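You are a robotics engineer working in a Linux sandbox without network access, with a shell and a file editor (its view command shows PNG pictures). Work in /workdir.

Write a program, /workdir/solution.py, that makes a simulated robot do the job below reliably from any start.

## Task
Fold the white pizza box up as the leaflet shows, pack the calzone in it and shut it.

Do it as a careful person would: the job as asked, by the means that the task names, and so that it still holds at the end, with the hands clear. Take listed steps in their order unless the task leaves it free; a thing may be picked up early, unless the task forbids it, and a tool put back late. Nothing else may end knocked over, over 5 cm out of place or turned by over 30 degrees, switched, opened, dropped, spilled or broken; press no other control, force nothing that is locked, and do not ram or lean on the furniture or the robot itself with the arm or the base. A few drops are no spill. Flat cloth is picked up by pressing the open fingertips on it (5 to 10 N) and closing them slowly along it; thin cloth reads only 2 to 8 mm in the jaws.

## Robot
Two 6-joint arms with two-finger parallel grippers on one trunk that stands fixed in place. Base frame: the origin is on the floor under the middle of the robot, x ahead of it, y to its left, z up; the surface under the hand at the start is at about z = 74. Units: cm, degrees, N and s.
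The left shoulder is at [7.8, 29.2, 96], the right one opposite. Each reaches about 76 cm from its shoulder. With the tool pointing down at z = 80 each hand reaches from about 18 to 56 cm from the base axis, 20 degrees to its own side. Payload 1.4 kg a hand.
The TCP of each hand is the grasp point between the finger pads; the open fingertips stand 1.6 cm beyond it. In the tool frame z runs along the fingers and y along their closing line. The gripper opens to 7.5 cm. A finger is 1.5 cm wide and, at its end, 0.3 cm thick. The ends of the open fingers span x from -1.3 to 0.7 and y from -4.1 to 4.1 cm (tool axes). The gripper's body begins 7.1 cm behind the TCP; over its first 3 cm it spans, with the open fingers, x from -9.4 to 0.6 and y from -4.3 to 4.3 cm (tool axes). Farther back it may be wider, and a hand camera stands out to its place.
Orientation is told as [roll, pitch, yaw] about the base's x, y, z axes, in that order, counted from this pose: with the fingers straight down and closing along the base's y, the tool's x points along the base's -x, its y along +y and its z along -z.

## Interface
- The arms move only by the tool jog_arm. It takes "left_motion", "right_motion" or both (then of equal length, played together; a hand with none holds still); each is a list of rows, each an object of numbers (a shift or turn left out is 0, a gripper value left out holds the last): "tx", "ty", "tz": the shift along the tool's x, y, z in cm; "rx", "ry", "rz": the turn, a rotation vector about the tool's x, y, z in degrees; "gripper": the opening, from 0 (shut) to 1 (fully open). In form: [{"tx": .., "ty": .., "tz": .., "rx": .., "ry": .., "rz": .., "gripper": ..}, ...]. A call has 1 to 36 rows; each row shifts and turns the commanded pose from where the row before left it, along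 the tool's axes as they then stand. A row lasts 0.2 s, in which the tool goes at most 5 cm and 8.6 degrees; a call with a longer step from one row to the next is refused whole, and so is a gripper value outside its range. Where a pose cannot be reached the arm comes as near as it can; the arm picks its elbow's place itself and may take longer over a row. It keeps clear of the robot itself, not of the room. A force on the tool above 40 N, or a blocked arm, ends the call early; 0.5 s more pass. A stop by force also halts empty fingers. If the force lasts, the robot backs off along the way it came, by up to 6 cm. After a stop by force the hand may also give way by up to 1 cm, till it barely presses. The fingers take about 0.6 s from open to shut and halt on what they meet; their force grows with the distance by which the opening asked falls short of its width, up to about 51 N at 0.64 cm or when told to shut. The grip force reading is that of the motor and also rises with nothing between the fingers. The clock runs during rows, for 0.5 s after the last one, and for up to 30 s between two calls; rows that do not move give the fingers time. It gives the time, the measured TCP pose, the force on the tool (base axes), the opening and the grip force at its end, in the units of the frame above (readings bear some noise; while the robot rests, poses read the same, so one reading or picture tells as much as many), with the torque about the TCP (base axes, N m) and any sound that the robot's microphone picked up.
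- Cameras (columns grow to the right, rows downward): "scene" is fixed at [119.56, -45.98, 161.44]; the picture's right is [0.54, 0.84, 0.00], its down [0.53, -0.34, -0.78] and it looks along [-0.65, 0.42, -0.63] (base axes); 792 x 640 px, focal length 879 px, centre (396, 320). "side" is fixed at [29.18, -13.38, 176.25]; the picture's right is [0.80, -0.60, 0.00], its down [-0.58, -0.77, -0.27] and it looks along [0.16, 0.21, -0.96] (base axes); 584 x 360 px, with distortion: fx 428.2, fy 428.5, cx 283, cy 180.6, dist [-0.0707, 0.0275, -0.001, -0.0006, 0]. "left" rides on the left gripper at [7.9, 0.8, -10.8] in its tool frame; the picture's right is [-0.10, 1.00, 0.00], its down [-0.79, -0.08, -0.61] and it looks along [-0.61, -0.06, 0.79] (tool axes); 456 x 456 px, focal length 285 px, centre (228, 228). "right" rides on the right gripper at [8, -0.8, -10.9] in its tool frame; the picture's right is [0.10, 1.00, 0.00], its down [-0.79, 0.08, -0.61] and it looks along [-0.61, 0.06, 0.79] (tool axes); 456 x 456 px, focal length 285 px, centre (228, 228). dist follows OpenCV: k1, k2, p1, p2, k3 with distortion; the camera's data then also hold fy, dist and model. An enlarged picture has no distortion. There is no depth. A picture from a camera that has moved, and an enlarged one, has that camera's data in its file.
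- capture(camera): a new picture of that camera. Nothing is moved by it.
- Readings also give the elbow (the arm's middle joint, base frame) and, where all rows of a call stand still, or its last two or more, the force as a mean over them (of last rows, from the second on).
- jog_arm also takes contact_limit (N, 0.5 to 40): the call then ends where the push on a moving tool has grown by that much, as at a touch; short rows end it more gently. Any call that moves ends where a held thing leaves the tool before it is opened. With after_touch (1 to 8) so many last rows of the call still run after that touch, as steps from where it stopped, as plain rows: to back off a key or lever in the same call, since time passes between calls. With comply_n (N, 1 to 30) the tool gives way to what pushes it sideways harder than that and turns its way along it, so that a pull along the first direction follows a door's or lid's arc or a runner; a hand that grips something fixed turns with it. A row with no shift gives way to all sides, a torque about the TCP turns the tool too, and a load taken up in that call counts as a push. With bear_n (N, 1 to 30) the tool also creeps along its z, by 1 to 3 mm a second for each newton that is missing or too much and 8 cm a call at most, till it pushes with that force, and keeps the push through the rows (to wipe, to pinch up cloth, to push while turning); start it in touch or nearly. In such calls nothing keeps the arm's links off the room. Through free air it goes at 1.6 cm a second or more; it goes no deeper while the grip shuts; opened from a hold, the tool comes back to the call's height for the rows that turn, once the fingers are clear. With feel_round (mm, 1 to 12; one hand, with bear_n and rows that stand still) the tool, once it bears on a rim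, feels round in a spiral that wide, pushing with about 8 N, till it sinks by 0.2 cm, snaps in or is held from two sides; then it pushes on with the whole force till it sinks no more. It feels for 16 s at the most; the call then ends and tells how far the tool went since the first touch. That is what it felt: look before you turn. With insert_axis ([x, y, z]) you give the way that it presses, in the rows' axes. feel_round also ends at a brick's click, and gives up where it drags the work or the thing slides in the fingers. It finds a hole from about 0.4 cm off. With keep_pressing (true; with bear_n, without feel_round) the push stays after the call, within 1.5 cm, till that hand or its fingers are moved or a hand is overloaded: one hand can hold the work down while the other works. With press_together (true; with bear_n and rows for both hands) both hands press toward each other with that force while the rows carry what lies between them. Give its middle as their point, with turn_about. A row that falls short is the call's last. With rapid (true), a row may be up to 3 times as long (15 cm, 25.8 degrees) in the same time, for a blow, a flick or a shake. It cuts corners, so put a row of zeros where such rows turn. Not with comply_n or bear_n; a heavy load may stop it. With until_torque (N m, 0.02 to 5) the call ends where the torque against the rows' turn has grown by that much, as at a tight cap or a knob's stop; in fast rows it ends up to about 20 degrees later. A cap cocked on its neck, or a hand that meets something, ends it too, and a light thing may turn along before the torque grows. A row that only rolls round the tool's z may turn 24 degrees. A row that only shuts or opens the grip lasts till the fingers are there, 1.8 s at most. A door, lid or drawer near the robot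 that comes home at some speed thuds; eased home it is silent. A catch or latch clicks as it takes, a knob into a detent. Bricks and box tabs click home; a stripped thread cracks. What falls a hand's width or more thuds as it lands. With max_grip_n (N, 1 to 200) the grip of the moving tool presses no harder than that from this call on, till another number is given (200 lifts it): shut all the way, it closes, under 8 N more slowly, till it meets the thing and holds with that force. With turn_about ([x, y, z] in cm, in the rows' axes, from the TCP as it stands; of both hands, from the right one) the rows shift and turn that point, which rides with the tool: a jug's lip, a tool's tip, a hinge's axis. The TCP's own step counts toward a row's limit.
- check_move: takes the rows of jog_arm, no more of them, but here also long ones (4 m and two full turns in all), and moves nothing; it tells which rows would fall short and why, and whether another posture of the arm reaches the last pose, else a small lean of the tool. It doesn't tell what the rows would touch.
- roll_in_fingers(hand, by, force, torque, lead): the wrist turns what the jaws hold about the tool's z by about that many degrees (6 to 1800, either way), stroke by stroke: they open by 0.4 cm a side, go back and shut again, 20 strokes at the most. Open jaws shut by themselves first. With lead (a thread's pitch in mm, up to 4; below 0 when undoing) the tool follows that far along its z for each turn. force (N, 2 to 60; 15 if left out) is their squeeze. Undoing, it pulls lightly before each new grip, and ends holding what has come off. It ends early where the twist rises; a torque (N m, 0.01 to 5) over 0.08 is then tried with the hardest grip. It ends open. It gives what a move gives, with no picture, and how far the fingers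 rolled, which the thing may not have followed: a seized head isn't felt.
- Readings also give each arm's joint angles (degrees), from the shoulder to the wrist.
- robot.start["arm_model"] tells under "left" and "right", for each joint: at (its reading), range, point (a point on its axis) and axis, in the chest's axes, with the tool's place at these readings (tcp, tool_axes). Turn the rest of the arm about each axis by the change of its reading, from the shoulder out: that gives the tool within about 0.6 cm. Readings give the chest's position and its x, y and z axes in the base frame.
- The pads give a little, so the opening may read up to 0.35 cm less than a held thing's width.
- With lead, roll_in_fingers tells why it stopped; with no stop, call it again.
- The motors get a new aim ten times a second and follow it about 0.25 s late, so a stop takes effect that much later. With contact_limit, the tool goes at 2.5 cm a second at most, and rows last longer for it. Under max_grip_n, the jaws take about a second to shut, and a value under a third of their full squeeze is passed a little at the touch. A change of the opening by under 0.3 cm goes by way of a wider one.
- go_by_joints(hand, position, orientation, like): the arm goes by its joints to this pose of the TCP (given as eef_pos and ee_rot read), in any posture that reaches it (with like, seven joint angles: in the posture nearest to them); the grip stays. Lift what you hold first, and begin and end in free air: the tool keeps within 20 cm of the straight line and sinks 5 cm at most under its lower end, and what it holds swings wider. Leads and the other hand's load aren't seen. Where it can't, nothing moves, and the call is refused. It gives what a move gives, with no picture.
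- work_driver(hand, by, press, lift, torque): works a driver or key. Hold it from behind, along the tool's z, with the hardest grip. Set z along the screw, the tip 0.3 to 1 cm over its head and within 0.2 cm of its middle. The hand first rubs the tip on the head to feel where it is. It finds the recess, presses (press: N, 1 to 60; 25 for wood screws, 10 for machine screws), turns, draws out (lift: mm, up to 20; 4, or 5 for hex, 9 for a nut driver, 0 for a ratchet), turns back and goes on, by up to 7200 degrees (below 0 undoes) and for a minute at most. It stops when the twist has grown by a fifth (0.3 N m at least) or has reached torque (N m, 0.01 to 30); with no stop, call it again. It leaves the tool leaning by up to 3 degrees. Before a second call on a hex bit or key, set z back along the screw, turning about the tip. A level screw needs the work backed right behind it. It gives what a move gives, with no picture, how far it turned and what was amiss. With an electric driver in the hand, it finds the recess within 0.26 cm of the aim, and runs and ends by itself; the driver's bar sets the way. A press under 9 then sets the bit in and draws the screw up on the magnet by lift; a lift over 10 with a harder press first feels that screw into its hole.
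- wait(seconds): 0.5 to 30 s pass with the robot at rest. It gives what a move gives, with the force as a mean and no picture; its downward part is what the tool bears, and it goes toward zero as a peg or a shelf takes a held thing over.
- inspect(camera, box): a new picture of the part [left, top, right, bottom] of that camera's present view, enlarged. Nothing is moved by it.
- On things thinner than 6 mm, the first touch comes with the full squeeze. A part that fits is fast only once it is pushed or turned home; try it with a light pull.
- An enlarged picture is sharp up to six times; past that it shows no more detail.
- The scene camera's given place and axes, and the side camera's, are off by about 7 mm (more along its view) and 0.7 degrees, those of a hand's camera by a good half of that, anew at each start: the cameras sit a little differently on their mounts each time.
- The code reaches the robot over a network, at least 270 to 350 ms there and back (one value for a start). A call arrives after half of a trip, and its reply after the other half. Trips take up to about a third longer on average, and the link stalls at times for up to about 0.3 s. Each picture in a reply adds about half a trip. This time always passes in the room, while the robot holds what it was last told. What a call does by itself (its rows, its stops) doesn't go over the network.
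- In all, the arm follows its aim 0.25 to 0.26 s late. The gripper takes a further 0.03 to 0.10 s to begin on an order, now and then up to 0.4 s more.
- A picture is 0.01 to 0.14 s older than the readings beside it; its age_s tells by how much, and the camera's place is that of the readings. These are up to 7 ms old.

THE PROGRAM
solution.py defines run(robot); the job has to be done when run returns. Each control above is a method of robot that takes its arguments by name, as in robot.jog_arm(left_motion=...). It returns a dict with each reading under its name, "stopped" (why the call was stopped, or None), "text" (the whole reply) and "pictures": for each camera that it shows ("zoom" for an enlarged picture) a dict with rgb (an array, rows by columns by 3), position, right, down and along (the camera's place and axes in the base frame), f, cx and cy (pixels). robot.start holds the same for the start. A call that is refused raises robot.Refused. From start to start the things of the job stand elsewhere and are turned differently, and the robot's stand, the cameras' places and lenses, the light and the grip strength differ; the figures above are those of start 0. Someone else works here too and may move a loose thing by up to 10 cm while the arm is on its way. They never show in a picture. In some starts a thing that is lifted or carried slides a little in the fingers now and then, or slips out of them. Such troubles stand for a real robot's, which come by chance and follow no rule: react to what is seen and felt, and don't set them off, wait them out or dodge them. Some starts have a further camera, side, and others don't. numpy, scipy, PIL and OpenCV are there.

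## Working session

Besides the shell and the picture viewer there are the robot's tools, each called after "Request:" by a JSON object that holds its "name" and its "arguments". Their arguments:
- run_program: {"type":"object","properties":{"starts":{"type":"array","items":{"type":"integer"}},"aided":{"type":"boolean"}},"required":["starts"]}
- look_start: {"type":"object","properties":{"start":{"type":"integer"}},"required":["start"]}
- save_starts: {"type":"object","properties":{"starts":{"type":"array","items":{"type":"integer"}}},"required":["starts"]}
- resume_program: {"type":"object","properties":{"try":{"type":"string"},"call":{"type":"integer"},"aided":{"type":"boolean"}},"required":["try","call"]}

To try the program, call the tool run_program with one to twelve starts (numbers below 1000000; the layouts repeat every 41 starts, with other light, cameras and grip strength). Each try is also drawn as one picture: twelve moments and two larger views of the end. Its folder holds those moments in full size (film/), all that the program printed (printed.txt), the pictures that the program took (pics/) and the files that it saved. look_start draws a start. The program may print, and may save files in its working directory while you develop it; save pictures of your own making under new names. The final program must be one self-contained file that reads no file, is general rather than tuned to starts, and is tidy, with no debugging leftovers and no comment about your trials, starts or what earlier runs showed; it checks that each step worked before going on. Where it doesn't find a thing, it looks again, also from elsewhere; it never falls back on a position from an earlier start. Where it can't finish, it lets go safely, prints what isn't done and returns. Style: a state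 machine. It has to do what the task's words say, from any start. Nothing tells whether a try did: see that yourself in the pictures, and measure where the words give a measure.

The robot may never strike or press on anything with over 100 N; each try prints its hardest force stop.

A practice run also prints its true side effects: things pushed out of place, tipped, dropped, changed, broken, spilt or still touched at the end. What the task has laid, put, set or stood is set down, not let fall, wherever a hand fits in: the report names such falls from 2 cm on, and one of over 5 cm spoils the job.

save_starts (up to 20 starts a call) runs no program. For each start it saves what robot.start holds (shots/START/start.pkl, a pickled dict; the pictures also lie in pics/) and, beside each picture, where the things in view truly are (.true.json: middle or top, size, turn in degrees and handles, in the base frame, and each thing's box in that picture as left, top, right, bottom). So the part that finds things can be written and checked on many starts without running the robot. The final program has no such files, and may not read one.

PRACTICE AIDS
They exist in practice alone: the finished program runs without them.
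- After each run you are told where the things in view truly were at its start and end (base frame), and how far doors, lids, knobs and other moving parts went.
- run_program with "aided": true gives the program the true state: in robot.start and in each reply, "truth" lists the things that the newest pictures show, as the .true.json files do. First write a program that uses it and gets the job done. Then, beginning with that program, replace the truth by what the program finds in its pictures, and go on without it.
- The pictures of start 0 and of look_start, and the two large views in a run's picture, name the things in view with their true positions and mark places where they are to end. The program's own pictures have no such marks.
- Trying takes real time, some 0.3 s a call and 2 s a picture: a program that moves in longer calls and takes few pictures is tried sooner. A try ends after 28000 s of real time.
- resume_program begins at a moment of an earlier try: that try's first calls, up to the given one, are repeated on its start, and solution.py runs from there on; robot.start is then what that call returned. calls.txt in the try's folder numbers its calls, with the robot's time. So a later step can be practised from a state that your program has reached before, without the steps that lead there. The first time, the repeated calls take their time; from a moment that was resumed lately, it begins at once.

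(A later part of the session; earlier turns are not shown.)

```bash
cd /workdir; cat src/a_base.py src/c_box.py src/d_hands.py
```

```text
"""Folds the pizza box as the leaflet shows, packs the calzone in it and shuts it."""
import itertools
from collections import Counter, namedtuple
from contextlib import suppress
from copy import copy
from functools import cached_property, partial

import cv2
import numpy as np
from scipy.sparse import coo_matrix
from scipy.sparse.csgraph import dijkstra
from scipy.spatial.transform import Rotation

TABLE = 74.0
X, Y, Z = np.eye(3)
HANDS = ('left', 'right')
OTHER = {'left': 'right', 'right': 'left'}


class Trouble(Exception):
    """A step could not be carried out as planned."""


# ---------------------------------------------------------------- geometry

def unit(v):
    v = np.asarray(v, float)
    return v / (np.linalg.norm(v, axis=-1, keepdims=True) + 1e-12)


def sin(degrees):
    return np.sin(np.radians(degrees))


def cos(degrees):
    return np.cos(np.radians(degrees))


def bearing(v):
    return np.degrees(np.arctan2(v[..., 1], v[..., 0]))


def level(degrees):
    """The level unit vector with this bearing."""
    return np.stack([cos(degrees), sin(degrees), np.zeros(np.shape(degrees))], -1)


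def wrap(degrees, period=360):
    return (degrees + period / 2) % period - period / 2


def turn(axis, degrees):
    """Rotation matrices about one axis, for one angle or an array of them."""
    x, y, z = unit(axis)
    cross = np.array([[0, -z, y], [z, 0, -x], [-y, x, 0]])
    degrees = np.asarray(degrees, float)[..., None, None]
    return np.eye(3) + sin(degrees) * cross + (1 - cos(degrees)) * (cross @ cross)


def from_vector(degrees):
    return Rotation.from_rotvec(np.radians(degrees)).as_matrix()


def to_vector(matrix):
    return np.degrees(Rotation.from_matrix(matrix).as_rotvec())


def apply(matrix, v):
    return (matrix @ np.asarray(v, float)[..., None])[..., 0]


def inverse(matrix):
    return np.swapaxes(matrix, -1, -2)


def tool(along, closing):
    """Tool axes with the fingers along one direction, closing as nearly as possible along another."""
    z = unit(along)
    x = unit(np.cross(closing, z))
    z = np.broadcast_to(z, x.shape)
    return np.stack([x, np.cross(z, x), z], -1)


# ---------------------------------------------------------------- the box

CARD = 0.3
SIDES = {'left': -1, 'right': 1}
ENDS = {'front': -1, 'back': 1}
# A panel hangs on its parent at a point, reaches out from it in a direction and has an outline. All are
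# given in the flat blank: from the middle of the base, u to the right and v toward the lid.
Panel = namedtuple('Panel', 'parent hinge out outline')
Block = namedtuple('Block', 'middle axes half')


def blank_panels():
    def whole(half):
        return half + [(-u, v) for u, v in reversed(half)]

    panels = {
        'base': Panel(None, (0, 0), (0, -1), whole([(8.65, -9.15), (8.65, 9.15)])),
        'front wall': Panel('base', (0, -9.15), (0, -1), whole([(8.82, -14.46), (8.82, -9.15)])),
        'wall top': Panel('front wall', (0, -14.46), (0, -1), whole([(8.42, -15.12), (8.42, -14.46)])),
        'inner wall': Panel('wall top', (0, -15.12), (0, -1), whole(
            [(3.0, -20.37), (3.25, -20.7), (6.3, -20.7), (6.55, -20.37), (8.13, -20.37), (8.42, -15.12)])),
        'back wall': Panel('base', (0, 9.15), (0, 1), whole([(8.7, 9.15), (8.7, 14.46)])),
        'lid': Panel('back wall', (0, 14.46), (0, 1), whole([(8.33, 14.46), (8.33, 31.79)])),
        'lid flap': Panel('lid', (0, 31.79), (0, 1), whole([(7.7, 31.85), (6.56, 36.25)]))}
    wing = [(8.2, 15.0), (9.03, 15.15), (10.07, 15.83), (11.03, 16.94), (11.9, 18.4), (12.74, 19.95), (12.74, 29.4),
            (8.2, 31.2)]
    ear = [(9.05, 8.82), (13.83, 8.82), (13.83, 12.8), (12.85, 14.8), (9.05, 14.8)]
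    for side, s in SIDES.items():
        panels[f'{side} side'] = Panel('base', (8.65 * s, 0), (s, 0),
                                       [(8.65 * s, -8.9), (13.98 * s, -8.9), (13.98 * s, 8.9), (8.65 * s, 8.9)][::s])
        panels[f'{side} lid wing'] = Panel('lid', (8.2 * s, 24.5), (s, 0), [(u * s, v) for u, v in wing][::s])
        for end, e in ENDS.items():
            panels[f'{side} {end} ear'] = Panel(f'{side} side', (8.65 * s, 8.82 * e), (0, e),
                                                [(u * s, v * e) for u, v in ear][::s * e])
    return {name: Panel(p.parent, np.r_[p.hinge, 0.0], np.r_[p.out, 0.0], np.array([(u, v, 0) for u, v in p.outline]))
            for name, p in panels.items()}


PANELS = blank_panels()


def width(name):
    """How far a panel reaches from its crease."""
    panel = PANELS[name]
    return ((panel.outline - panel.hinge) @ panel.out).max()


def carried_by(name):
    """A panel and all that hang on it."""
    return [name] + [other for child, p in PANELS.items() if p.parent == name for other in carried_by(child)]


FRONT = carried_by('front wall')
LATCHED = {'front wall': 90, 'wall top': 80, 'inner wall': 100, 'left side': 90, 'right side': 90,
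           'left front ear': 90, 'right front ear': 90}


class Box:
    """Where the box lies, and by how many degrees each crease is folded."""

    def __init__(self, middle, yaw, angles=None):
        self.middle, self.yaw = np.array([middle[0], middle[1], TABLE]), float(yaw)
        self.angles = {**dict.fromkeys(PANELS, 0.0), **(angles or {})}
        self.axes = turn(Z, yaw)
        self.u, self.v = self.axes[:, 0], self.axes[:, 1]
        self.frames = {'base': (self.axes, self.middle + Z * CARD / 2)}

    def folded(self, angles):
        return Box(self.middle, self.yaw, {**self.angles, **angles})

    @property
    def slope(self):
        """The lid's angle from lying flat: 180 when it is shut."""
        return self.angles['back wall'] + self.angles['lid']

    @property
    def bend(self):
        """The inner wall's angle from the front wall: 180 when it is rolled in."""
        return self.angles['wall top'] + self.angles['inner wall']

    @property
    def latched(self):
        return self.angles['front wall'] > 82 and self.bend > 165

    @property
    def settled(self):
        """The creases that other panels hold as they are."""
        ears = ['left front ear', 'right front ear'] * (self.angles['front wall'] > 35)
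        return ears + (FRONT + ['left side', 'right side']) * self.latched

    def rim(self):
        """Points all along the panels' edges."""
        outlines = [self.outline(name) for name in PANELS]
        return np.concatenate([np.linspace(a, b, int(np.linalg.norm(b - a) / 2.5) + 1, endpoint=False)
                               for outline in outlines for a, b in zip(outline, np.roll(outline, 1, 0))])

    def at(self, u, v, height=0.0):
        return self.middle + apply(self.axes, np.stack(np.broadcast_arrays(u, v, height), -1))

    def frame(self, name):
        """The turn and the shift that take a panel's middle plane from the flat blank to the room."""
        if name not in self.frames:
            panel = PANELS[name]
            axes, shift = self.frame(panel.parent)
            fold = turn((panel.out[1], -panel.out[0], 0), self.angles[name])
            self.frames[name] = axes @ fold, shift + axes @ (panel.hinge - fold @ panel.hinge)
        return self.frames[name]

    def crease(self, name):
        """A point on a panel's crease, the way it points when flat, and the way it folds."""
        axes, shift = self.frame(PANELS[name].parent)
        return shift + axes @ PANELS[name].hinge, axes @ PANELS[name].out, axes[:, 2]

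    def outline(self, name):
        axes, shift = self.frame(name)
        return shift + PANELS[name].outline @ axes.T

    def blocks(self, without=()):
        """The panels that stand off the table, as things to keep clear of."""
        blocks = []
        for name, panel in PANELS.items():
            if name not in without and self.outline(name)[:, 2].max() > TABLE + 1.8:
                axes, shift = self.frame(name)
                low, high = panel.outline.min(0), panel.outline.max(0)
                blocks.append(Block(shift + axes @ (low + high) / 2, axes, (high - low + Z * CARD) / 2))
        return blocks


def front_folded(box, wall, bend):
    """The box with its front wall at one angle, and the inner wall bent from that by another."""
    top = np.interp(bend, (0, 60, 120, 180), (0, 8, 35, 80))
    return box.folded({'front wall': wall, 'wall top': top, 'inner wall': bend - top})


# ---------------------------------------------------------------- moving the hands

# The point between the fingertips, the tool's axes, the opening, the force to press with and the spot that presses.
Pose = namedtuple('Pose', 'tip axes gap force spot', defaults=[FINGERTIPS])
FULL_GRIP = 200
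SLIPPED = 'left the tool'


def between(a, b, share):
    axes = a.axes @ from_vector(to_vector(a.axes.T @ b.axes) * share)
    return Pose(a.tip + (b.tip - a.tip) * share, axes, b.gap, a.force + (b.force - a.force) * share, b.spot)


def tcp(tip, axes):
    return tip - TIP * axes[..., 2]


class Hands:
    """Takes the fingertips along paths in the room, allowing for the arms' errors and their give."""

    def __init__(self, robot):
        self.robot, self.reply, self.clicks = robot, robot.start, 0
        self.arms = {hand: Arm(robot.start, hand) for hand in HANDS}
        self.aim, self.goal = {}, {}
        for hand in HANDS:
            self.settle(hand, self.opening(hand))

    def note(self, reply):
        if 'left_joint angles' in reply:
            self.reply = reply
        self.clicks += sum(line.count('click') for line in reply['text'].splitlines() if line.startswith('heard'))
        return reply

    def read(self, hand):
        return self.arms[hand].angles(self.reply[f'{hand}_joint angles'])

    def joints(self, hand):
        return self.read(hand) + self.arms[hand].error(self.read(hand))

    def pose(self, hand):
        return self.arms[hand].pose(self.joints(hand))

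    def opening(self, hand):
        return self.reply[f'{hand}_grip_width']

    def shells(self, hand):
        return self.arms[hand].shells(self.joints(hand), self.opening(hand), self.goal[hand].force)

    def settle(self, hand, gap=None):
        """Take the place where a free hand has come to rest as the one that it is told to be at."""
        self.aim[hand] = self.arms[hand].pose(self.read(hand))
        self.goal[hand] = Pose(*self.pose(hand), self.goal[hand].gap if gap is None else gap, NO_FORCE)

    def wait(self, seconds):
        for part in np.diff(np.r_[np.arange(0, seconds, 30), seconds]):
            self.note(self.robot.wait(seconds=float(max(part, 0.5))))

    def play(self, paths, pace=3.0, **options):
        """Take one hand or both through lists of poses, at up to pace cm a row. Tells why they stopped short."""
        last = {hand: self.goal[hand] for hand in paths}
        steps = {hand: [] for hand in paths}
        for poses in zip(*paths.values()):
            count = max(self.rows_for(last[hand], pose, pace) for hand, pose in zip(paths, poses))
            for hand, pose in zip(paths, poses):
                steps[hand] += [between(last[hand], pose, k / count) for k in range(1, count + 1)]
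                last[hand] = pose
        rows = self.rows(steps)
        self.goal.update(last)
        for first in range(0, len(rows[next(iter(rows))]), 36):
            reply = self.note(self.robot.jog_arm(
                **{f'{hand}_motion': rows[hand][first:first + 36] for hand in rows}, **options))
            trouble = reply['stopped'] or ('out of reach' if 'out of reach' in reply['text'] else None)
            if trouble:
                for hand in paths:
                    self.settle(hand, self.opening(hand))
                return trouble
        return None

    def move(self, hand, path, pace=3.0, **options):
        trouble = self.play({hand: path}, pace, **options)
        if trouble and SLIPPED in trouble:
            trouble = self.play({hand: path[-1:]}, pace, **options)
        if trouble and SLIPPED not in trouble:
            raise Trouble(f'the {hand} hand was stopped: {trouble}')

    def track(self, paths, most=8.0, pace=1.5, free=NO_FORCE, **options):
        """Follow paths against a load, pushing the harder (by up to most N) the more the fingertips lag.

        Along the direction free the paths' own force is kept. Gives each hand's lag at the end.
        """
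        across = np.eye(3) - np.outer(free, free)
        extra, lags = dict.fromkeys(paths, NO_FORCE), {}
        for poses in zip(*paths.values()):
            for _ in range(3):
                trouble = self.play({hand: [pose._replace(force=pose.force + extra[hand])]
                                     for hand, pose in zip(paths, poses)}, pace, **options)
                if trouble and SLIPPED not in trouble:
                    raise Trouble(f'a hand was stopped: {trouble}')
                for hand, pose in zip(paths, poses):
                    lags[hand] = across @ (pose.tip - self.pose(hand)[0])
                    push = extra[hand] + 0.7 * np.linalg.solve(self.arms[hand].give(self.joints(hand)), lags[hand])
                    push = across @ push
                    extra[hand] = push * min(1, most / (np.linalg.norm(push) + 1e-9))
                if max(np.linalg.norm(lag) for lag in lags.values()) < 0.55:
                    break
        return lags

    @staticmethod
    def rows_for(a, b, pace):
        shift = max(np.linalg.norm(b.tip - a.tip), np.linalg.norm(tcp(b.tip, b.axes) - tcp(a.tip, a.axes)))
        swing = np.linalg.norm(to_vector(a.axes.T @ b.axes))
        return int(max(shift / pace, swing / min(8, 3.5 * pace), np.linalg.norm(b.force - a.force) / 4)) + 1

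    def command(self, hand, pose):
        arm = self.arms[hand]
        return Pose(*arm.pose(arm.told(arm.solve(pose.tip, pose.axes)[0], pose.force, pose.spot)), pose.gap, NO_FORCE)

    def rows(self, steps):
        rows = {hand: [] for hand in steps}
        aims = {hand: [self.command(hand, pose) for pose in poses] for hand, poses in steps.items()}
        for poses in zip(*aims.values()):
            begin = {hand: Pose(*self.aim[hand], 0, NO_FORCE) for hand in steps}
            count = max(self.rows_for(begin[hand], pose, 4.8) for hand, pose in zip(steps, poses))
            for hand, pose in zip(steps, poses):
                for k in range(1, count + 1):
                    (tip, axes), new = self.aim[hand], between(begin[hand], pose, k / count)
                    step = np.r_[axes.T @ (tcp(new.tip, new.axes) - tcp(tip, axes)), to_vector(axes.T @ new.axes),
                                 np.clip(pose.gap / JAWS, 0, 1)]
                    rows[hand].append(dict(zip(('tx', 'ty', 'tz', 'rx', 'ry', 'rz', 'gripper'), step.round(4).tolist())))
                    self.aim[hand] = new.tip, new.axes
        return rows
```

```bash
cd /workdir; cat src/e_plan.py src/f_work.py
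```

```text
# ---------------------------------------------------------------- planning

BEAM = Block(np.array([2.3, 0, 82.0]), np.eye(3), np.array([14.3, 43, 3.0]))
MAST = Block(np.array([-1.0, 0, 110.0]), np.eye(3), np.array([5, 5, 25.0]))
COLUMN = 8.5
ARM_ROOM = 1.5
ON_HAND = FINGER_BALLS + len(PALM)
# Ways to do one stroke: tips[way, moment], axes[way, moment], gaps[moment], forces[moment] and cost[way].
Ways = namedtuple('Ways', 'tips axes gaps forces cost')
ASIDE = np.r_[level(np.arange(0, 360, 45)), [Z]]
BULKY = FINGER_BALLS + np.array([4, 5, 8, 9, 10, 11, 13])


class Plan:
    """One of the ways, as one arm would take it."""

    def __init__(self, cost, arm, ways, q, balls):
        self.cost, self.arm, self.hand, self.ways, self.q, self.balls = cost, arm, arm.name, ways, q, balls

    @cached_property
    def path(self):
        return [Pose(*pose) for pose in zip(*self.arm.pose(self.q), self.ways.gaps, self.ways.forces)]

    @cached_property
    def shells(self):
        return self.arm.shells(self.q, self.ways.gaps, self.ways.forces)


def block_gap(points, blocks):
    """The distance of each point from the nearest block."""
    gap = np.full(points.shape[:-1], 99.0)
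    for block in blocks:
        beyond = np.abs((points - block.middle) @ block.axes) - block.half
        gap = np.minimum(gap, np.linalg.norm(np.maximum(beyond, 0), axis=-1) + np.minimum(beyond.max(-1), 0))
    return gap


def trunk_gap(balls):
    return (block_gap(balls, [BEAM, MAST]) - RADII - 1.0)[..., :-2].min(-1)


def clearance(balls, things, card, swept=()):
    """By how much an arm has more room than it needs: from the robot, the table, other things and the card.

    The fingers alone may come near the swept card.
    """
    room = np.minimum(block_gap(balls, card), block_gap(balls, things) - 1.0) - RADII
    room = np.minimum(room, trunk_gap(balls)[..., None])
    body = np.minimum(block_gap(balls, swept), balls[..., 2] - TABLE) - RADII - 0.4
    own = np.linalg.norm(balls[..., :ON_HAND, None, :] - balls[..., None, -7:, :], axis=-1) - RADII[:ON_HAND, None]
    return np.minimum(np.minimum(room.min(-1), body[..., FINGER_BALLS:].min(-1)), own.min((-1, -2)) - 5.5)


def clear_of(ways, cards, spare=0.3):
    """Those of the ways on which the hand stays clear of the card, which is given as blocks for each moment."""
    axes = np.broadcast_to(ways.axes, ways.tips.shape + (3,))
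    balls = hand_balls(ways.tips, axes, ways.gaps)
    room = np.min([(block_gap(balls[:, k], card) - RADII[:ON_HAND]).min(-1) for k, card in enumerate(cards)], 0)
    good = room > spare
    return ways._replace(tips=ways.tips[good], axes=axes[good], cost=(ways.cost + np.maximum(1.3 - room, 0) ** 2)[good])


def leaning(toward, degrees):
    """The fingers' direction when their tips lean from straight down toward a level direction."""
    degrees = np.asarray(degrees, float)[..., None]
    return -Z * cos(degrees) + toward * sin(degrees)


def attitudes(leans, bearings=12, rolls=12):
    """Tool axes that lean by these angles to all sides, rolled all the way round."""
    pointing = [leaning(level(b), lean) for lean in leans for b in np.arange(0, 360, 360 / bearings if lean else 360)]
    return tool(np.array(pointing)[:, None], level(np.arange(0, 360, 360 / rolls))).reshape(-1, 3, 3)


def lean_of(axes):
    return np.degrees(np.arccos(np.clip(-axes[..., 2, 2], -1, 1)))


def bulge(axes, direction):
    """How far the end of the shut fingers stands out from its middle in a direction."""
    x, y, _ = np.moveaxis(np.abs(apply(inverse(axes), direction)), -1, 0)
    return 0.75 * x + 0.3 * y


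def overhang(axes, direction):
    """By how many degrees the flank of the shut fingers that faces this way draws back from their tip."""
    edges = unit([(0, 0.25, -1), (0, -0.25, -1), (-0.84, 0.25, -1), (-0.84, -0.25, -1)])
    return -np.degrees(np.arcsin((apply(inverse(axes), direction) @ edges.T).max(-1)))


def feasible(arm, ways, things, card, swept=(), most=40):
    """The best ways that one arm can take, as plans."""
    q, room = arm.solve(ways.tips, np.broadcast_to(ways.axes, ways.tips.shape + (3,)))
    room = np.where(np.abs(np.diff(q, axis=1)).max((1, 2), initial=0) < 60, room.min(1), -1)
    cost = ways.cost + 0.02 * np.maximum(14 - room, 0) ** 2
    good = np.flatnonzero((room > 3) & np.isfinite(cost))
    good = good[np.argsort(cost[good])][:max(400, most)]
    balls = arm.balls(q[good], ways.gaps)
    clear = clearance(balls, things, card, swept).min(1, initial=9)
    told = arm.balls(arm.told(q[good][clear > 0], ways.forces), ways.gaps)
    clear[clear > 0] = np.minimum(clear[clear > 0], trunk_gap(told).min(1, initial=9) - 0.5)
    hardest = np.linalg.norm(ways.forces, axis=-1).argmax()
    strain = np.abs(arm.strain(q[good, hardest], ways.forces[hardest])).max(-1)
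    cost = cost[good] + 0.4 * np.maximum(1.5 - clear, 0) ** 2 + 0.4 * np.maximum(strain - MOST_STRAIN + 2, 0) ** 2
    return [Plan(cost[k], arm, ways, q[good[k]], balls[k]) for k in np.argsort(cost) if clear[k] > 0][:most]


def crowding(gaps):
    """The cost of two arms coming this near."""
    return np.where(gaps > ARM_ROOM, 0.25 * np.maximum(4.5 - gaps, 0) ** 2, np.inf)


def best_pair(these, those, moments, extra=0.0):
    """The best two plans, one from each list, that keep the arms apart; the second's moments match the first's."""
    best = (np.inf, None, None)
    if not these or not those:
        return best
    a, b = (np.array([plan.balls[:, None, BULKY] for plan in plans]) for plans in (these, those))
    costs = np.add.outer([plan.cost for plan in these], [plan.cost for plan in those]) + extra
    rough = np.min([arm_gap(a[:, None, k], b[:, moments[k]], RADII[BULKY])
                    for k in np.linspace(0, len(moments) - 1, 5).round().astype(int)], 0)
    least = costs + crowding(rough)
    for i, j in zip(*np.unravel_index(np.argsort(least, None)[:150], least.shape)):
        if least[i, j] + 0.3 >= best[0]:
            break
        cost = costs[i, j] + crowding(arm_gap(these[i].shells, those[j].shells[moments]).min())
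        if cost < best[0]:
            best = (cost, these[i], those[j])
    return best


def route(arm, begin, end, gap, things, card, other, margin):
    """Joint angles that lead from one posture to another with this much room to spare, or None."""
    def legs(a, b):
        return a[..., None, :] + (b - a)[..., None, :] * np.linspace(0, 1, 14)[:, None]

    def room(q):
        shells = arm.shells(q, gap)
        balls = shells[..., 0, :, :]
        return np.min([clearance(balls, things, card), trunk_gap(shells[..., 1, :, :]), arm.outreach(q),
                       arm_gap(shells, other) - ARM_ROOM, balls[..., :FINGER_BALLS, 2].min(-1) - TABLE - 1], 0)

    def free(a, b):
        a, b = np.broadcast_arrays(a, b)
        q = legs(a, b)
        tips = arm.pose(q)[0]
        need = margin
        for place, spare in zip(places, spares):
            need = np.minimum(need, spare - 0.3 + margin / 10 * np.linalg.norm(tips - place, axis=-1))
        return (room(q) >= need).all(-1)

    (places, attitude), spares = arm.pose(np.array([begin, end])), room(np.array([begin, end]))
    if spares[1] < -1:
        return None
    if free(begin, end):
        return [end]
    random = np.random.default_rng(0)
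    for spread in (12, 25, 45):
        stops = begin + (end - begin) * random.uniform(-0.1, 1.1, (160, 1)) + random.normal(0, spread, (160, 6))
        stops = np.clip(stops - [0, spread / 2, 0, 0, 0, 0], *(arm.limits + [8, -8]).T)
        stops[:, 2] = np.maximum(stops[:, 2], 25)
        near, inside = arm.solve(places[:, None] + (ASIDE + Z) * spread / 4, attitude[:, None])
        stops = np.r_[stops, near[inside > 4]]
        stops = stops[room(stops) > 3]
        stops = stops[np.argsort(np.linalg.norm(stops - begin, axis=1) + np.linalg.norm(stops - end, axis=1))][:100]
        out, home = free(begin, stops), free(stops, end)
        if (out & home).any():
            return [stops[out & home][0], end]
        for first in stops[out][:10]:
            onward = stops[home][:12][free(first, stops[home][:12])]
            if len(onward):
                return [first, onward[0], end]
    return None


def leaflet_blocks(place):
    """The leaflet's leaning sheet and the prop behind it."""
    axes, foot = turn(Z, place[2]), np.r_[place[:2], TABLE]
    return [Block(foot + axes @ [0, -2.5, 13.2], axes @ turn(X, -27), np.array([21, 0.4, 14.9])),
            Block(foot + axes @ [0, 4.8, 8], axes, np.array([21, 4.9, 8]))]


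def board_blocks(place):
    """The serving board, and the calzone however it lies on it."""
    axes, foot = turn(Z, place[2]), np.r_[place[:2], TABLE]
    return [Block(foot, axes, np.array([10, 6, 1.2])), Block(foot, axes, np.array([6, 5, 4.2]))]


class Roads:
    """The places (x, y, yaw) that the box can be slid to, the effort that each takes, and the ways there."""
    STEP = np.array([3, 3, 6])
    EFFORT = np.array([0.1, 0.1, 0.04])

    def __init__(self, box, things, on_table):
        start, self.angles = numbers_of(box)[:3], box.angles
        first = np.r_[(start[:2] - (18, -30)) // 3, 0].astype(int)
        places = start + (np.moveaxis(np.indices((18, 25, 60)), 0, -1) - first) * self.STEP
        floor = np.moveaxis(np.mgrid[-30:120, -80:90, TABLE:TABLE + 1], 0, -1)[:, :, 0]
        low = np.minimum(block_gap(floor + Z, things) - 2.0, np.linalg.norm(floor[..., :2], axis=-1) - COLUMN - 1.5)
        rooms = np.float32([low, np.minimum(low, block_gap(floor + Z * 6, [BEAM]) - 1.5)])
        rim = (box.rim() - box.middle) @ inverse(turn(Z, places[0, 0, :, 2] - box.yaw))
        x, y = (np.int16(np.round(places[..., k, None] + rim[..., k] - floor[0, 0, k])) for k in (0, 1))
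        middles = places * [1, 1, 0]
        room = np.min([rooms[np.int8(rim[..., 2] > 3), x, y].min(-1), on_table(middles) - 4,
                       on_table(middles + level(places[..., 2] + 90) * 7) - 7], 0)
        free = room > min(room[tuple(first)], -0.5) - 0.3
        self.places, self.room = places[free], room[free]
        numbers = np.where(free, np.cumsum(free).reshape(free.shape) - 1, -1)
        padded, links = np.pad(numbers, ((1, 1), (1, 1), (0, 0)), constant_values=-1), []
        for step in itertools.product((-1, 0, 1), repeat=3):
            ends = np.roll(padded, step, (0, 1, 2))[1:-1, 1:-1][free]
            effort = np.linalg.norm(step * self.STEP * self.EFFORT) * (1 + 1.5 * np.maximum(0.5 - self.room, 0))
            links.append(np.c_[effort, ends, numbers[free]][ends >= 0])
        effort, *ends = np.concatenate(links).T
        graph = coo_matrix((effort, np.int32(ends)), shape=[free.sum()] * 2)
        self.efforts, self.before = dijkstra(graph, indices=numbers[tuple(first)], return_predecessors=True)

    def box(self, k):
        return Box(self.places[k], wrap(self.places[k, 2]), self.angles)

    def apart(self, box):
        """How far each place is from that of a box, as the effort of a straight move."""
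        return np.linalg.norm(wrap(self.places - numbers_of(box)[:3]) * self.EFFORT, axis=1)

    def to(self, goal):
        """The box at each stop on the way to the place nearest to a goal."""
        k, road = np.argmin(self.apart(goal) + 99 * np.isinf(self.efforts)), []
        while k >= 0:
            road, k = [self.box(k)] + road, self.before[k]
        return road


# ---------------------------------------------------------------- working with one hand while the other holds

PIN_FORCE = 16.0
SLIDE_FORCE = 9.0
HOVER = 8.5
EASY = 5.5
PARKING = np.array([(swing, -22, 100, 70, 90, 0) for swing in (0, 20, 40, 60, 80)], float)
# The box before a stroke, the ways to do it, the ways to hold the card down meanwhile, the panels that the
# fingers may touch, the room that those sweep, and the points under which the table has to be.
Stroke = namedtuple('Stroke', 'box ways pins touched swept borne near', defaults=[()])


def pin_ways(spots, costs):
    """Shut fingers come down on one of some spots of the card and press on it."""
    axes = attitudes((0, 20, 40), 8, 6)
    tips = spots[:, None] + Z * bulge(axes, -Z)[:, None]
    tips = tips[:, :, None] + Z * np.array([HOVER, 3, 0, 0])[:, None]
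    cost = np.asarray(costs)[:, None] + (lean_of(axes) / 35) ** 2
    return Ways(tips.reshape(-1, 4, 3), np.tile(axes, (len(spots), 1, 1))[:, None], np.zeros(4),
                -Z * np.array([0, 0, 0, PIN_FORCE])[:, None], cost.ravel())


def carry_ways(road, name):
    """The jaws take a standing wall, set it upright and draw the box along a road by it."""
    heights = np.r_[HOVER - 2.5, 0, 0, [0.4] * (len(road) - 1), 0, 0, HOVER - 2.5][:, None]
    gaps = np.r_[4, 4, [0] * (len(road) + 1), 3, 3]
    places, tilts, flips = np.array(list(itertools.product((0, -3.5, 3.5), range(-40, 41, 10), (1, -1)))).T[..., None]
    stops = [box.folded({name: 92}) for box in road[:1] * 2 + road + road[-1:] * 3]
    axes, shifts = (np.array(part) for part in zip(*(box.frame(name) for box in stops)))
    hinge, out = PANELS[name].hinge, PANELS[name].out
    along = np.cross(out, Z)
    tips = shifts + apply(axes, (hinge + out * 2.6 + along * places)[:, None]) + Z * heights
    axes = axes @ tool(along * sin(tilts) - out * cos(tilts), Z * flips)[:, None]
    return Ways(tips, axes, gaps, np.zeros((len(stops), 3)), ((places / 5) ** 2 + (tilts / 35) ** 2)[:, 0])


class Bench:
    """Both arms at work on the box, among the things that are to stay as they are."""

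    def __init__(self, hands):
        self.hands, self.arms = hands, hands.arms
        self.box = self.leaflet = self.board = self.edge = self.pin = None
        self.whim, self.random = 0.0, np.random.default_rng(0)

    @property
    def things(self):
        return leaflet_blocks(self.leaflet) + board_blocks(self.board)

    def travel(self, hand, end, gap, grip=FULL_GRIP, polite=True):
        """Take a free hand to a posture; the other makes way if it has to and can."""
        hands, arm, other = self.hands, self.arms[hand], OTHER[hand]

        def find(margin):
            return route(arm, hands.joints(hand), end, gap, self.things, self.box.blocks(), hands.shells(other), margin)

        stops = find(3.0)
        if stops is None and polite and not (self.pin and self.pin.hand == other):
            self.park(other, arm.shells(np.linspace(hands.joints(hand), end, 6), gap), False)
            stops = find(3.0)
        stops = stops or find(1.5) or find(0.3)
        if stops is None:
            raise Trouble(f'no clear way for the {hand} arm')
        path, last = [], hands.joints(hand)
        for stop in stops:
            count = int(np.abs(stop - last).max() / 3) + 2
            path += [Pose(*arm.pose(q), gap, NO_FORCE) for q in np.linspace(last, stop, count)[1:]]
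            last = stop
        hands.settle(hand)
        hands.move(hand, thinned(path), 4.5, max_grip_n=grip)
        hands.settle(hand)

    def park(self, hand, shells, polite=True):
        """Draw an arm up and back, well clear of these shells of the other."""
        if self.pin and self.pin.hand == hand:
            self.unpin()
        arm, gap = self.arms[hand], self.hands.goal[hand].gap
        places = PARKING * [1 if hand == 'left' else -1, 1, 1, 1, 1, 1]
        room = np.minimum(arm_gap(arm.shells(places, gap)[:, None], shells).min(1) - 6,
                          clearance(arm.balls(places, gap), self.things, self.box.blocks()))
        place = places[np.argmax(np.minimum(room, 3) - np.abs(places[:, 0]) / 60)]
        if np.abs(self.hands.joints(hand) - place).max() > 8:
            self.travel(hand, place, gap, polite=polite)

    def approach(self, plan):
        self.travel(plan.hand, plan.q[0], plan.path[0].gap)

    def on_table(self, points):
        """How far points lie inside the table's near edge."""
        return points @ self.edge[0] - self.edge[1]

    def choose(self, stroke):
        """The cost of a stroke, the best plan for it, and that for the hand that holds the card down."""
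        best, card = (np.inf, None, None), stroke.box.blocks(stroke.touched)
        borne = self.on_table(stroke.borne).min(-1) > 1
        if not borne.any():
            return best
        whims = self.whim * self.random.random(len(stroke.ways.cost))
        ways = stroke.ways._replace(cost=np.where(borne, stroke.ways.cost + whims, np.inf))
        if stroke.pins:
            tipping = (self.on_table(stroke.pins.tips[:, -1]) < 2) & (stroke.pins.forces[-1, 2] < 0)
            holds = stroke.pins._replace(cost=np.where(tipping, np.inf, stroke.pins.cost))
        for hand in HANDS:
            works = feasible(self.arms[hand], ways, self.things, card, stroke.swept, 30)
            if works and works[0].cost < best[0]:
                choice = (works[0].cost, works[0], None)
                if stroke.pins:
                    pins = feasible(self.arms[OTHER[hand]], holds, self.things, stroke.near or stroke.box.blocks(), most=600)
                    moments = np.arange(len(stroke.pins.gaps) - len(stroke.ways.gaps), len(stroke.pins.gaps))
                    choice = best_pair(works, pins, np.maximum(moments, 3))
                best = min(best, choice, key=lambda choice: choice[0])
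        return best

    def better_place(self, rate):
        """The best place for the box, by rate(box, limit) and the effort to take it there; None if it may stay."""
        best, goal = rate(self.box, np.inf), None
        if best < EASY:
            return None
        roads = Roads(self.box, self.things, self.on_table)
        efforts = roads.efforts + self.whim * self.random.random(len(roads.efforts)) + np.maximum(-roads.room, 0) * 3 + 1
        tried = np.where(roads.efforts > 0, roads.apart(self.box), 0)
        for spacing in (0.75, 0.4):
            for k in np.argsort(efforts):
                if efforts[k] + 1 >= best:
                    break
                if tried[k] >= spacing:
                    tried = np.minimum(tried, roads.apart(roads.box(k)))
                    cost = rate(roads.box(k), best - efforts[k]) + efforts[k]
                    if cost < best:
                        best, goal = cost, roads.box(k)
            if np.isfinite(best):
                return goal
        raise Trouble('there is no place for the box where the arms reach it')

    def rate(self, strokes, box, limit):
        """The cost of the hardest of these strokes on a box, as far as it is under the limit."""
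        worst = 0
        for stroke in strokes:
            worst = max(worst, self.choose(stroke(box))[0])
            if worst >= limit:
                break
        return worst

    def carry_plans(self, road):
        """A plan for one hand to draw the box along a road by a standing wall."""
        plans = []
        for name in ('left side', 'right side', 'front wall'):
            if abs(self.box.angles[name] - 90) < 24:
                ways = carry_ways(road, name)
                ways = ways._replace(cost=ways.cost + self.whim * self.random.random(len(ways.cost)))
                plans += [plan for hand in HANDS for plan in feasible(self.arms[hand], ways, self.things, [])
                          if clears(plan, road[:1] * 2 + road[-1:] * 2, [name, 'wall top', 'inner wall'])]
        return sorted(plans, key=lambda plan: plan.cost)[:1]

    def make_way(self, plan):
        """Park the other arm if it is near the path of this plan."""
        if arm_gap(plan.shells, self.hands.shells(OTHER[plan.hand])).min() < 7:
            self.park(OTHER[plan.hand], plan.shells)

    def slide_plans(self, road):
        """Plans for both hands to press on the card, well apart, and take it along a road."""
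        stops = road[:1] * 3 + road + road[-1:] * 2
        heights = np.r_[HOVER, 3, [0] * (len(road) + 2), HOVER]
        forces = -Z * SLIDE_FORCE * np.r_[0, 0, 0, [1] * len(road), 0, 0][:, None]
        axes = attitudes((0, 20, 40), 8, 6)
        spots = np.array(list(itertools.product((-4.5, 0, 4.5), (-5, 0, 5))) + [
            (u, v) for v, name in ((-12, 'front wall'), (12, 'back wall')) for u in (-4, 4)
            if abs(self.box.angles[name]) < 4])
        tracks = np.stack([box.at(*spots.T, CARD) for box in stops], 1)
        tracks = tracks[self.on_table(tracks).min(1) > 2]
        tips = (tracks + Z * heights[:, None])[:, None] + Z * bulge(axes, -Z)[:, None, None]
        ways = Ways(tips.reshape(-1, len(stops), 3), np.tile(axes, (len(tracks), 1, 1))[:, None], np.zeros(len(stops)),
                    forces, np.tile((lean_of(axes) / 35) ** 2, len(tracks)))
        plans = [[plan for plan in feasible(self.arms[hand], ways, self.things, [], most=150) if clears(plan, stops)]
                 for hand in HANDS]
        if not all(plans):
            return None
        left, right = (np.array([plan.balls[2, 0] for plan in side]) for side in plans)
        apart = np.linalg.norm(left[:, None] - right, axis=-1)
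        cost, *pair = best_pair(*plans, np.arange(len(stops)), np.where(apart > 9, np.maximum(4 - apart / 4, 0) ** 2, np.inf))
        return pair if np.isfinite(cost) else None

    def unpin(self):
        if self.pin:
            pin, self.pin = self.pin, None
            if arm_gap(pin.shells, self.hands.shells(OTHER[pin.hand])).min() < ARM_ROOM:
                self.pin = pin
                self.park(OTHER[pin.hand], pin.shells)
                self.pin = None
            self.hands.play({pin.hand: pin.path[2::-1]})
            self.hands.settle(pin.hand)


def clears(plan, stops, touched=()):
    """Whether an arm that moves with the box from stop to stop is clear of its other panels, at both ends."""
    return all((block_gap(plan.balls[k], stops[k].blocks(touched)) - RADII).min() > 0.2 for k in (1, -2))


def with_drag(path):
    """A path for sliding, with the force that the table's friction takes."""
    return [pose._replace(force=pose.force + unit(pose.tip - last.tip) * 0.5 * SLIDE_FORCE)
            for last, pose in zip(path, path[1:])]


def thinned(path):
    """Every pose of a dense path that a row at full speed would end on."""
    kept = [path[0]]
    for pose, after in zip(path[1:], path[2:]):
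        if Hands.rows_for(kept[-1], after, 4.5) > 1:
            kept.append(pose)
    return kept + path[-1:]
```

```bash
cd /workdir; cat src/g_folds.py
```

```text
# ---------------------------------------------------------------- strokes on the card

HEEL_TILT = 26


def ray(out, fold, degrees):
    """The way that a panel points from its crease when it is folded so far."""
    degrees = np.asarray(degrees, float)[..., None]
    return out * cos(degrees) + fold * sin(degrees)


def pinch_ways(box, name, places=(0, -3, 3)):
    """One fingertip presses on the card while the other pinches a flat panel's edge up, which breaks its crease."""
    hinge, out, _ = box.crease(name)
    along = np.cross(out, Z)
    rolls = np.array([-3, -3, -3, -3, 0, 15, 30, 45, 45, 45, 0])
    rises = np.array([HOVER, 2, 0, 0, 0, 0, 0, 0, 0.5, 2.5, HOVER])
    forces = -Z * np.array([0, 0, 0, 18, 18, 18, 18, 18, 0, 0, 0])[:, None]
    tips, axes, cost = [], [], []
    for place, tilt, flip in itertools.product(places, range(-40, 41, 10), (1, -1)):
        upright = tool(leaning(along, tilt), out * flip)
        middle = hinge + along * place + out * (width(name) + 0.6 - JAWS / 2) + Z * 0.75 * abs(sin(tilt))
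        inner = middle - out * JAWS / 2 + Z * CARD / 2
        rolled = turn(along, np.maximum(rolls, 0) * (rises < HOVER))
        tips.append(inner + apply(rolled, middle - inner) + Z * rises[:, None] + out * np.r_[[0] * 9, 1, 2][:, None])
        axes.append(turn(along, rolls) @ upright)
        cost.append((tilt / 25) ** 2 + (place / 5) ** 2)
    return Ways(np.array(tips), np.array(axes), np.full(len(rolls), JAWS), forces, np.array(cost))


def sweep_ways(box, name, top, push, places=(0, -3, 3)):
    """Shut fingers take the raised edge of a panel up on their flank, and then over its crease with their tip."""
    hinge, out, _ = box.crease(name)
    edge, begin = width(name), box.angles[name]
    axes = attitudes((15, 25, 35, 45, 55))
    wedge = overhang(axes, -out)
    axes, wedge = axes[wedge > 0], wedge[wedge > 0]
    angles = np.r_[[begin] * 4, np.arange(begin, top - 8, 13), top]
    rays, normals = ray(out, Z, angles), ray(out, Z, angles + 90)
    flank = np.maximum(angles, 90 - wedge[:, None])
    facing = ray(out, Z, flank + 90)
    lap = np.clip(edge * sin(begin) - 0.45 - bulge(axes, -Z), 0.3, 1.2)[:, None] + 0 * angles
    tips = hinge + rays * edge - ray(out, Z, flank) * lap[..., None] - normals * CARD / 2
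    tips = tips - facing * bulge(axes[:, None], facing)[..., None]
    tips[:, :4] += out * np.array([1.8, 1.8, 1.3, 0.3])[:, None] + Z * np.array([HOVER - 1, 2, 0, 0])[:, None]
    forces = normals * np.interp(angles, (begin, begin + 20), (1, push))[:, None]
    forces = (forces - rays * np.interp(angles, (35, 80), (2.0, 0))[:, None]) * (np.arange(len(angles)) > 3)[:, None]
    tips = tips + (np.cross(out, Z) * np.array(places)[:, None])[:, None, None]
    cost = ((wedge - 10) / 15) ** 2 + (lean_of(axes) / 45) ** 2 + (np.array(places)[:, None] / 5) ** 2
    return Ways(tips.reshape(-1, len(forces), 3), np.tile(axes, (len(places), 1, 1))[:, None], np.zeros(len(forces)),
                forces, cost.ravel())


def ear_ways(box, name, top=158, push=2.0):
    """A fingertip takes an ear round low down, where its push does not tip the side wall over."""
    hinge, out, fold = box.crease(name)
    up = np.cross(out, fold) * np.sign(np.cross(out, fold)[2])
    angles = np.r_[[min(box.angles[name], 60)] * 3, np.linspace(min(box.angles[name], 60), top, 11), top, top]
    backs = np.r_[2.2, 2.2, 1.6, [0] * 11, 1.5, 2.5]
    normals, rays = ray(out, fold, angles + 90), ray(out, fold, angles)
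    contact = hinge + rays * 4.4 + up * 1.5
    contact[:, 2] = TABLE + np.maximum(contact[:, 2] - TABLE - 0.3, 1.2) + np.r_[HOVER, 2.5, [0] * 12, 0.5, HOVER - 1]
    base = attitudes((0, 15, 30, 45), 8, 12)[:, None]
    wanted = np.interp(angles, (60, 100, 130), (-18, -12, 0))
    tilt = np.zeros((len(base), len(angles)))
    spindles = np.cross(-up, normals)
    for _ in range(4):
        axes = Rotation.from_rotvec(np.radians(tilt)[..., None].reshape(-1, 1) * np.tile(spindles, (len(base), 1)))
        axes = axes.as_matrix().reshape(tilt.shape + (3, 3)) @ base
        tilt = np.maximum(tilt + wanted - overhang(axes, normals), 0)
    behind = CARD / 2 + backs + bulge(axes, normals) + 3.8 * np.tan(np.radians(np.maximum(-overhang(axes, normals), 0)))
    tips = contact - normals * behind[..., None] + Z * bulge(axes, -Z)[..., None]
    forces = normals * push * (backs == 0)[:, None]
    cost = (lean_of(axes).max(1) / 40) ** 2 + (tilt.max(1) / 40) ** 2
    cost += (np.minimum(overhang(axes, normals), 0) ** 2).mean(1) / 12 ** 2
    return Ways(tips, axes, np.zeros(len(angles)), forces, cost)


def inner_edge(box, wall, top, inner):
    """The middle of the inner wall's edge, with the three front creases folded so far."""
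    axes, shift = box.folded({'front wall': wall, 'wall top': top, 'inner wall': inner}).frame('inner wall')
    return shift + axes @ [0, -20.37, -CARD / 2]


def raise_ways(box, places=(0, -3, 3)):
    """Shut fingers wedge in deep under the inner wall and lift the front wall by it."""
    wall, top, inner = (box.angles[name] for name in FRONT)
    stages = [(wall, top, inner)] * 4 + [(wall, top + 5, max(inner + 5, 39 - top))]
    stages += [(angle, top + 10, max(inner + 10, np.interp(angle, (0, 22), (34, 50)) - top))
               for angle in (6, 13, 22, 35, 50, 65, 80, 92) if angle > wall + 3]
    walls, slopes = np.array(stages)[:, 0], np.sum(stages, 1)
    axes = attitudes((15, 25, 35, 45, 55))
    wedge = overhang(axes, box.v)
    axes, wedge = axes[wedge > 8], wedge[wedge > 8]
    flank = np.maximum(slopes, 90 - wedge[:, None])
    facing = ray(-box.v, Z, flank + 90)
    edges = np.array([inner_edge(box, *stage) for stage in stages])
    lap = (edges[:, 2] - TABLE - 0.5 - bulge(axes, -Z)[:, None]) / sin(np.minimum(flank, 90))
    tips = edges - ray(-box.v, Z, flank) * np.minimum(lap, 4.0)[..., None]
    tips -= facing * bulge(axes[:, None], facing)[..., None]
    tips[:, :4] += -box.v * np.array([1.8, 1.8, 1.3, 0.3])[:, None] + Z * np.array([HOVER, 2, 0, 0])[:, None]
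    forces = ray(-box.v, Z, walls + 110) * np.interp(walls, (0, 13), (2, 4.5))[:, None]
    forces[:5] = 0
    tips = tips + (box.u * np.array(places)[:, None])[:, None, None]
    cost = ((wedge - 22) / 15) ** 2 + (lean_of(axes) / 45) ** 2 + (np.array(places)[:, None] / 5) ** 2
    return Ways(tips.reshape(-1, len(forces), 3), np.tile(axes, (len(places), 1, 1))[:, None], np.zeros(len(forces)),
                forces, cost.ravel())


def roll_ways(box):
    """One finger rolls the inner wall over the ears and down; then the other closes in on the front wall.

    The hand works near one end of the wall and is tilted, so that its heel comes down on the other end at last.
    """
    flank = max(box.angles['front wall'] + box.bend, 80)
    touch = inner_edge(box, *(box.angles[name] for name in FRONT)) - ray(-box.v, Z, flank) * 2.3
    clear = touch - ray(-box.v, Z, flank + 90) * 2.2
    # The leading fingertip's v and height, the lean of the tool, the opening, and the push inward and downward.
    vs, heights, leans, gaps, inward, downward = np.array([
        (-9.0, 7.8, 26, 4.1, 1.5, 0), (-7.0, 7.6, 26, 4.1, 2, 0), (-5.6, 6.6, 24, 4.1, 3, 1), (-5.6, 5.3, 18, 4.0, 3, 3),
        (-6.0, 4.2, 10, 3.4, 3, 3), (-6.8, 3.2, 4, 2.5, 3, 3), (-7.7, 2.5, 0, 1.5, 3, 3), (-8.3, 2.2, 0, 0, 2, 2),
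        (-8.7, 2.0, 0, 0, 0, 10)]).T
    leads = np.concatenate([[clear + Z * 5, clear + Z * 2, clear, touch], box.at(0, vs, heights)])
    leans, gaps = np.r_[[leans[0]] * 4, leans], np.r_[[gaps[0]] * 4, gaps]
    closing = ray(box.v, Z, leans)
    forces = np.concatenate([np.zeros((4, 3)), box.v * inward[:, None] - Z * downward[:, None]])
    tips = leads - closing * gaps[:, None] / 2
    return Ways(np.array([tips + box.u * 5 * s for s in (1, -1)]),
                np.array([tool(leaning(box.v, leans), -closing * s) @ turn(Y, HEEL_TILT) for s in (1, -1)]),
                gaps, forces, np.zeros(2))


def spots_on(box, us, vs, best, more=()):
    us, vs = np.array(list(itertools.product(us, vs)) + list(more)).T
    return pin_ways(box.at(us, vs, CARD), (np.hypot(us - best[0], vs - best[1]) / 8) ** 2)


def middle_of(box):
    return box.at(np.array([-5, 5]), 0)


def pinch(box, name):
    hinge, out, _ = box.crease(name)
    ways = pinch_ways(box, name)
    ways = clear_of(ways, [box.blocks(carried_by(name))] * len(ways.gaps), 0.8)
    return Stroke(box, ways, None, carried_by(name), (), hinge + out * np.array([[-2], [width(name) + 1]]))


def side_sweep(box, name, top):
    s = PANELS[name].out[0]
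    return Stroke(box, sweep_ways(box, name, top, 5), spots_on(box, [s, -s, -3 * s], [-5, 0, 5], (-2 * s, 0)),
                  carried_by(name), (), middle_of(box))


def ear_sweep(box, name):
    side = PANELS[name].parent
    s, e = PANELS[side].out[0], PANELS[name].out[1]
    pins = spots_on(box, [-4.5, 0, 4.5], [-5 * e, 0, 4 * e], (0, 0), [(-4 * s, 12 * e), (-4, -12 * e), (4, -12 * e)])
    return Stroke(box, ear_ways(box, name), pins, carried_by(side), (), middle_of(box))


def front_pins(box):
    return spots_on(box, [-4, 0, 4], [1, 3, 5], (0, 2))


def front_raise(box):
    touched = FRONT + ['left front ear', 'right front ear']
    return Stroke(box, raise_ways(box), front_pins(box), touched, (), middle_of(box))


def front_roll(box):
    touched = FRONT + ['left front ear', 'right front ear', 'left side', 'right side']
    borne = np.array([np.r_[middle_of(box), [box.at(-6 * s, -7)]] for s in (1, -1)])
    return Stroke(box, roll_ways(box), front_pins(box), touched, (), borne)


def uprighting(box, name):
    return Stroke(box, carry_ways([box], name), None, carried_by(name), (), middle_of(box))


def lid_sweep(box, name, top):
    out = PANELS[name].out
    middle = PANELS[name].hinge - out * 9.5
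    spots = [(middle + out * a + np.cross(out, Z) * b)[:2] for a in (-3, 0, 1.5) for b in (-4, 0, 4)]
    pins = spots_on(box, [], [], middle[:2], spots)
    return Stroke(box, sweep_ways(box, name, top, 5), pins, [name], (), box.at(*np.array([middle, PANELS[name].hinge]).T))


def lid_stages(box, slopes):
    """The box with its lid at these slopes: the back wall rises first, then the lid's own crease gives."""
    wall, lid = box.angles['back wall'], box.angles['lid']
    return [box.folded({'back wall': min(slope - lid, 90), 'lid': max(lid, slope - 90)})
            for slope in np.maximum(slopes, wall + lid)]


def hoist_ways(box, top=58):
    """The jaws take a standing wing and lift the lid by it; the wing turns between the pads."""
    slopes = np.maximum(np.r_[0, 0, 0, np.linspace(0, top, 7)[1:], top, top], box.slope)
    stages = lid_stages(box, slopes)
    gaps = np.r_[3, 3, [0] * 7, 2.5, 2.5]
    tips, axes, cost = [], [], []
    for side, far, first, last, flip in itertools.product(SIDES, (21.5, 24), range(-40, 21, 15), range(-20, 31, 10), (1, -1)):
        frames = [stage.frame(f'{side} lid wing') for stage in stages]
        poses = np.array([tool(leaning(box.v, lean), normal[:, 2] * flip) for lean, (normal, _) in
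                          zip(np.interp(slopes, (0, top), (first, last)), frames)])
        way = np.array([shift + normal @ [10.2 * SIDES[side], far, 0] for normal, shift in frames])
        way[0] += Z * (HOVER - 1)
        way[-1] -= poses[-1][:, 2] * 4
        tips.append(way)
        axes.append(poses)
        cost.append((first / 35) ** 2 + (last / 60) ** 2)
    ways = Ways(np.array(tips), np.array(axes), gaps, np.zeros((len(slopes), 3)), np.array(cost))
    return clear_of(ways, [stage.blocks(['left lid wing', 'right lid wing']) for stage in stages], 0)


# The slope of the lid; v and height of the tucking fingertip; how far up its flank the flap's edge lies; its push.
TUCK = np.array([(154, -11.4, 6.9, 2, 0), (154, -10.0, 6.9, 3, 1), (154, -8.5, 6.9, 2, 2), (155, -7.3, 6.9, 1.5, 2),
                 (159, -7.2, 6.8, 0.6, 2), (163, -7.1, 6.7, 0, 2), (166, -7.3, 6.6, 0, 2), (170, -7.6, 6.6, 0, 1.5),
                 (172, -10.5, 7.2, 0, 0), (176, -12, 8, 0, 0), (180, -13, 10, 0, 0), (180, -13, 12, 0, 0)])


def push_ways(box, places=(0, -3, 3)):
    """Shut fingers come from behind the lid and push it shut, with their flank on its edge and then with their tip."""
    begin = box.slope
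    slopes = np.r_[[begin] * 3, np.arange(begin, TUCK[0, 0] - 4, 10), TUCK[0, 0], TUCK[:, 0]]
    edges = np.array([shift + axes @ [0, 31.79, -CARD / 2] for axes, shift in
                      (stage.frame('lid') for stage in lid_stages(box, slopes))])
    axes = attitudes((15, 25, 35, 45, 55))
    wedge = overhang(axes, -box.v)
    axes, wedge = axes[wedge > 10], wedge[wedge > 10]
    flank = np.maximum(slopes, 90 - wedge[:, None])
    facing = ray(box.v, Z, flank + 90)
    tips = edges - ray(box.v, Z, flank) * np.minimum(edges[:, 2:] - TABLE - 1.2, 3.5) - facing * bulge(axes[:, None], facing)[..., None]
    behind = np.maximum((box.outline('lid flap') @ box.v).max() + 2.2 - tips[:, 0] @ box.v, 3)
    tips[:, :3] += box.v * (behind[:, None] * [1, 1, 0] + [0.5, 0, 1.2])[..., None] + Z * np.array([8, 0, 0])[:, None]
    tips[:, -1] += Z * 7
    forces = ray(box.v, Z, slopes + 90) * np.r_[0, 0, 0, 0, [1.2] * (len(slopes) - 6), 6, 0][:, None]
    tips = tips + (box.u * np.array(places)[:, None])[:, None, None]
    cost = ((wedge - 30) / 25) ** 2 + (lean_of(axes) / 45) ** 2 + (np.array(places)[:, None] / 4) ** 2
    return clear_of(Ways(tips.reshape(-1, len(forces), 3), np.tile(axes, (len(places), 1, 1))[:, None],
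                         np.zeros(len(forces)), forces, cost.ravel()), [box.blocks()] * 2)


def tuck_ways(box):
    """Shut fingertips back the front wall while the lid comes over; then their flank bends its flap in behind that wall."""
    _, vs, heights, laps, pushes = np.r_[[(0, -13.5, 10.5, 0, 0), (0, -12.3, 3.2, 0, 0), (0, -9.9, 3.2, 0, 0),
                                          (0, -9.4, 3.2, 0, 0)], TUCK].T
    axes = attitudes((15, 25, 35, 45, 55))
    wedge = overhang(axes, box.v)
    axes, wedge = axes[(wedge > 8) & (wedge < 32)], wedge[(wedge > 8) & (wedge < 32)]
    ahead = laps * np.tan(np.radians(wedge))[:, None] - bulge(axes, box.v)[:, None]
    return Ways(box.at(0, vs + ahead, heights), axes[:, None], np.zeros(len(vs)), box.v * pushes[:, None],
                ((wedge - 20) / 12) ** 2 + (lean_of(axes) / 45) ** 2)


def hoist(box):
    return Stroke(box, hoist_ways(box), spots_on(box, [-4, 0, 4], [-4, -1, 2], (0, -1)), carried_by('lid'), (),
                  middle_of(box), lid_stages(box, [65])[0].blocks())


def shut(box):
    return Stroke(box, push_ways(box), tuck_ways(box), carried_by('lid'), (), middle_of(box),
                  box.blocks(FRONT))


BOARD = 1.2
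# Where the calzone lies: the middle of its underside, and the bearing of its length.
Lie = namedtuple('Lie', 'foot yaw')


def pick_ways(calzone):
    """The jaws come down on both long sides of the calzone, and lift it."""
    choices = np.array(list(itertools.product((0, -1.5, 1.5), (0, -12, 12), range(-60, 61, 10), range(-24, 25, 6), (0, 180))))
    place, skew, tilt, lean, flip = choices.T
    axes = turn(Z, calzone.yaw + skew) @ turn(X, lean) @ turn(Y, tilt) @ turn(Z, flip) @ DOWN
    low = 0.35 + JAWS / 2 * np.abs(axes[:, 2, 1]) + 0.75 * np.abs(axes[:, 2, 0])
    tips = calzone.foot + level(calzone.yaw) * place[:, None] + Z * low[:, None] + axes[..., 2] * [0.8, 0.8, 0]
    back = unit(Z - axes[..., 2])
    tips = np.stack([tips + back * 7.5, tips + back * 3, tips, tips + back * 8], 1)
    cost = (place / 2) ** 2 + (skew / 14) ** 2 + (tilt / 45) ** 2 + (lean / 9) ** 2
    return Ways(tips, axes[:, None], np.full(4, JAWS), np.zeros((4, 3)), cost)


def put_ways(box, grip, calzone):
    """The calzone, which lay there when it was gripped so, goes down on the base in any direction."""
    rolls = turn(Z, np.arange(0, 360, 10))
    spots = box.at(0, np.array([0, -1.2, 1.2]), CARD)
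    tips = spots[:, None] + apply(rolls, grip.tip - calzone.foot)
    tips = tips[:, :, None] + Z * np.array([9.5, 2, 0, 0, 9.5])[:, None]
    axes = np.tile(rolls @ grip.axes, (len(spots), 1, 1))[:, None]
    return Ways(tips.reshape(-1, 5, 3), axes, np.array([5.5, 5.5, 5.5, JAWS, JAWS]), np.zeros((5, 3)),
                np.repeat([0, 0.5, 0.5], len(rolls)))
```

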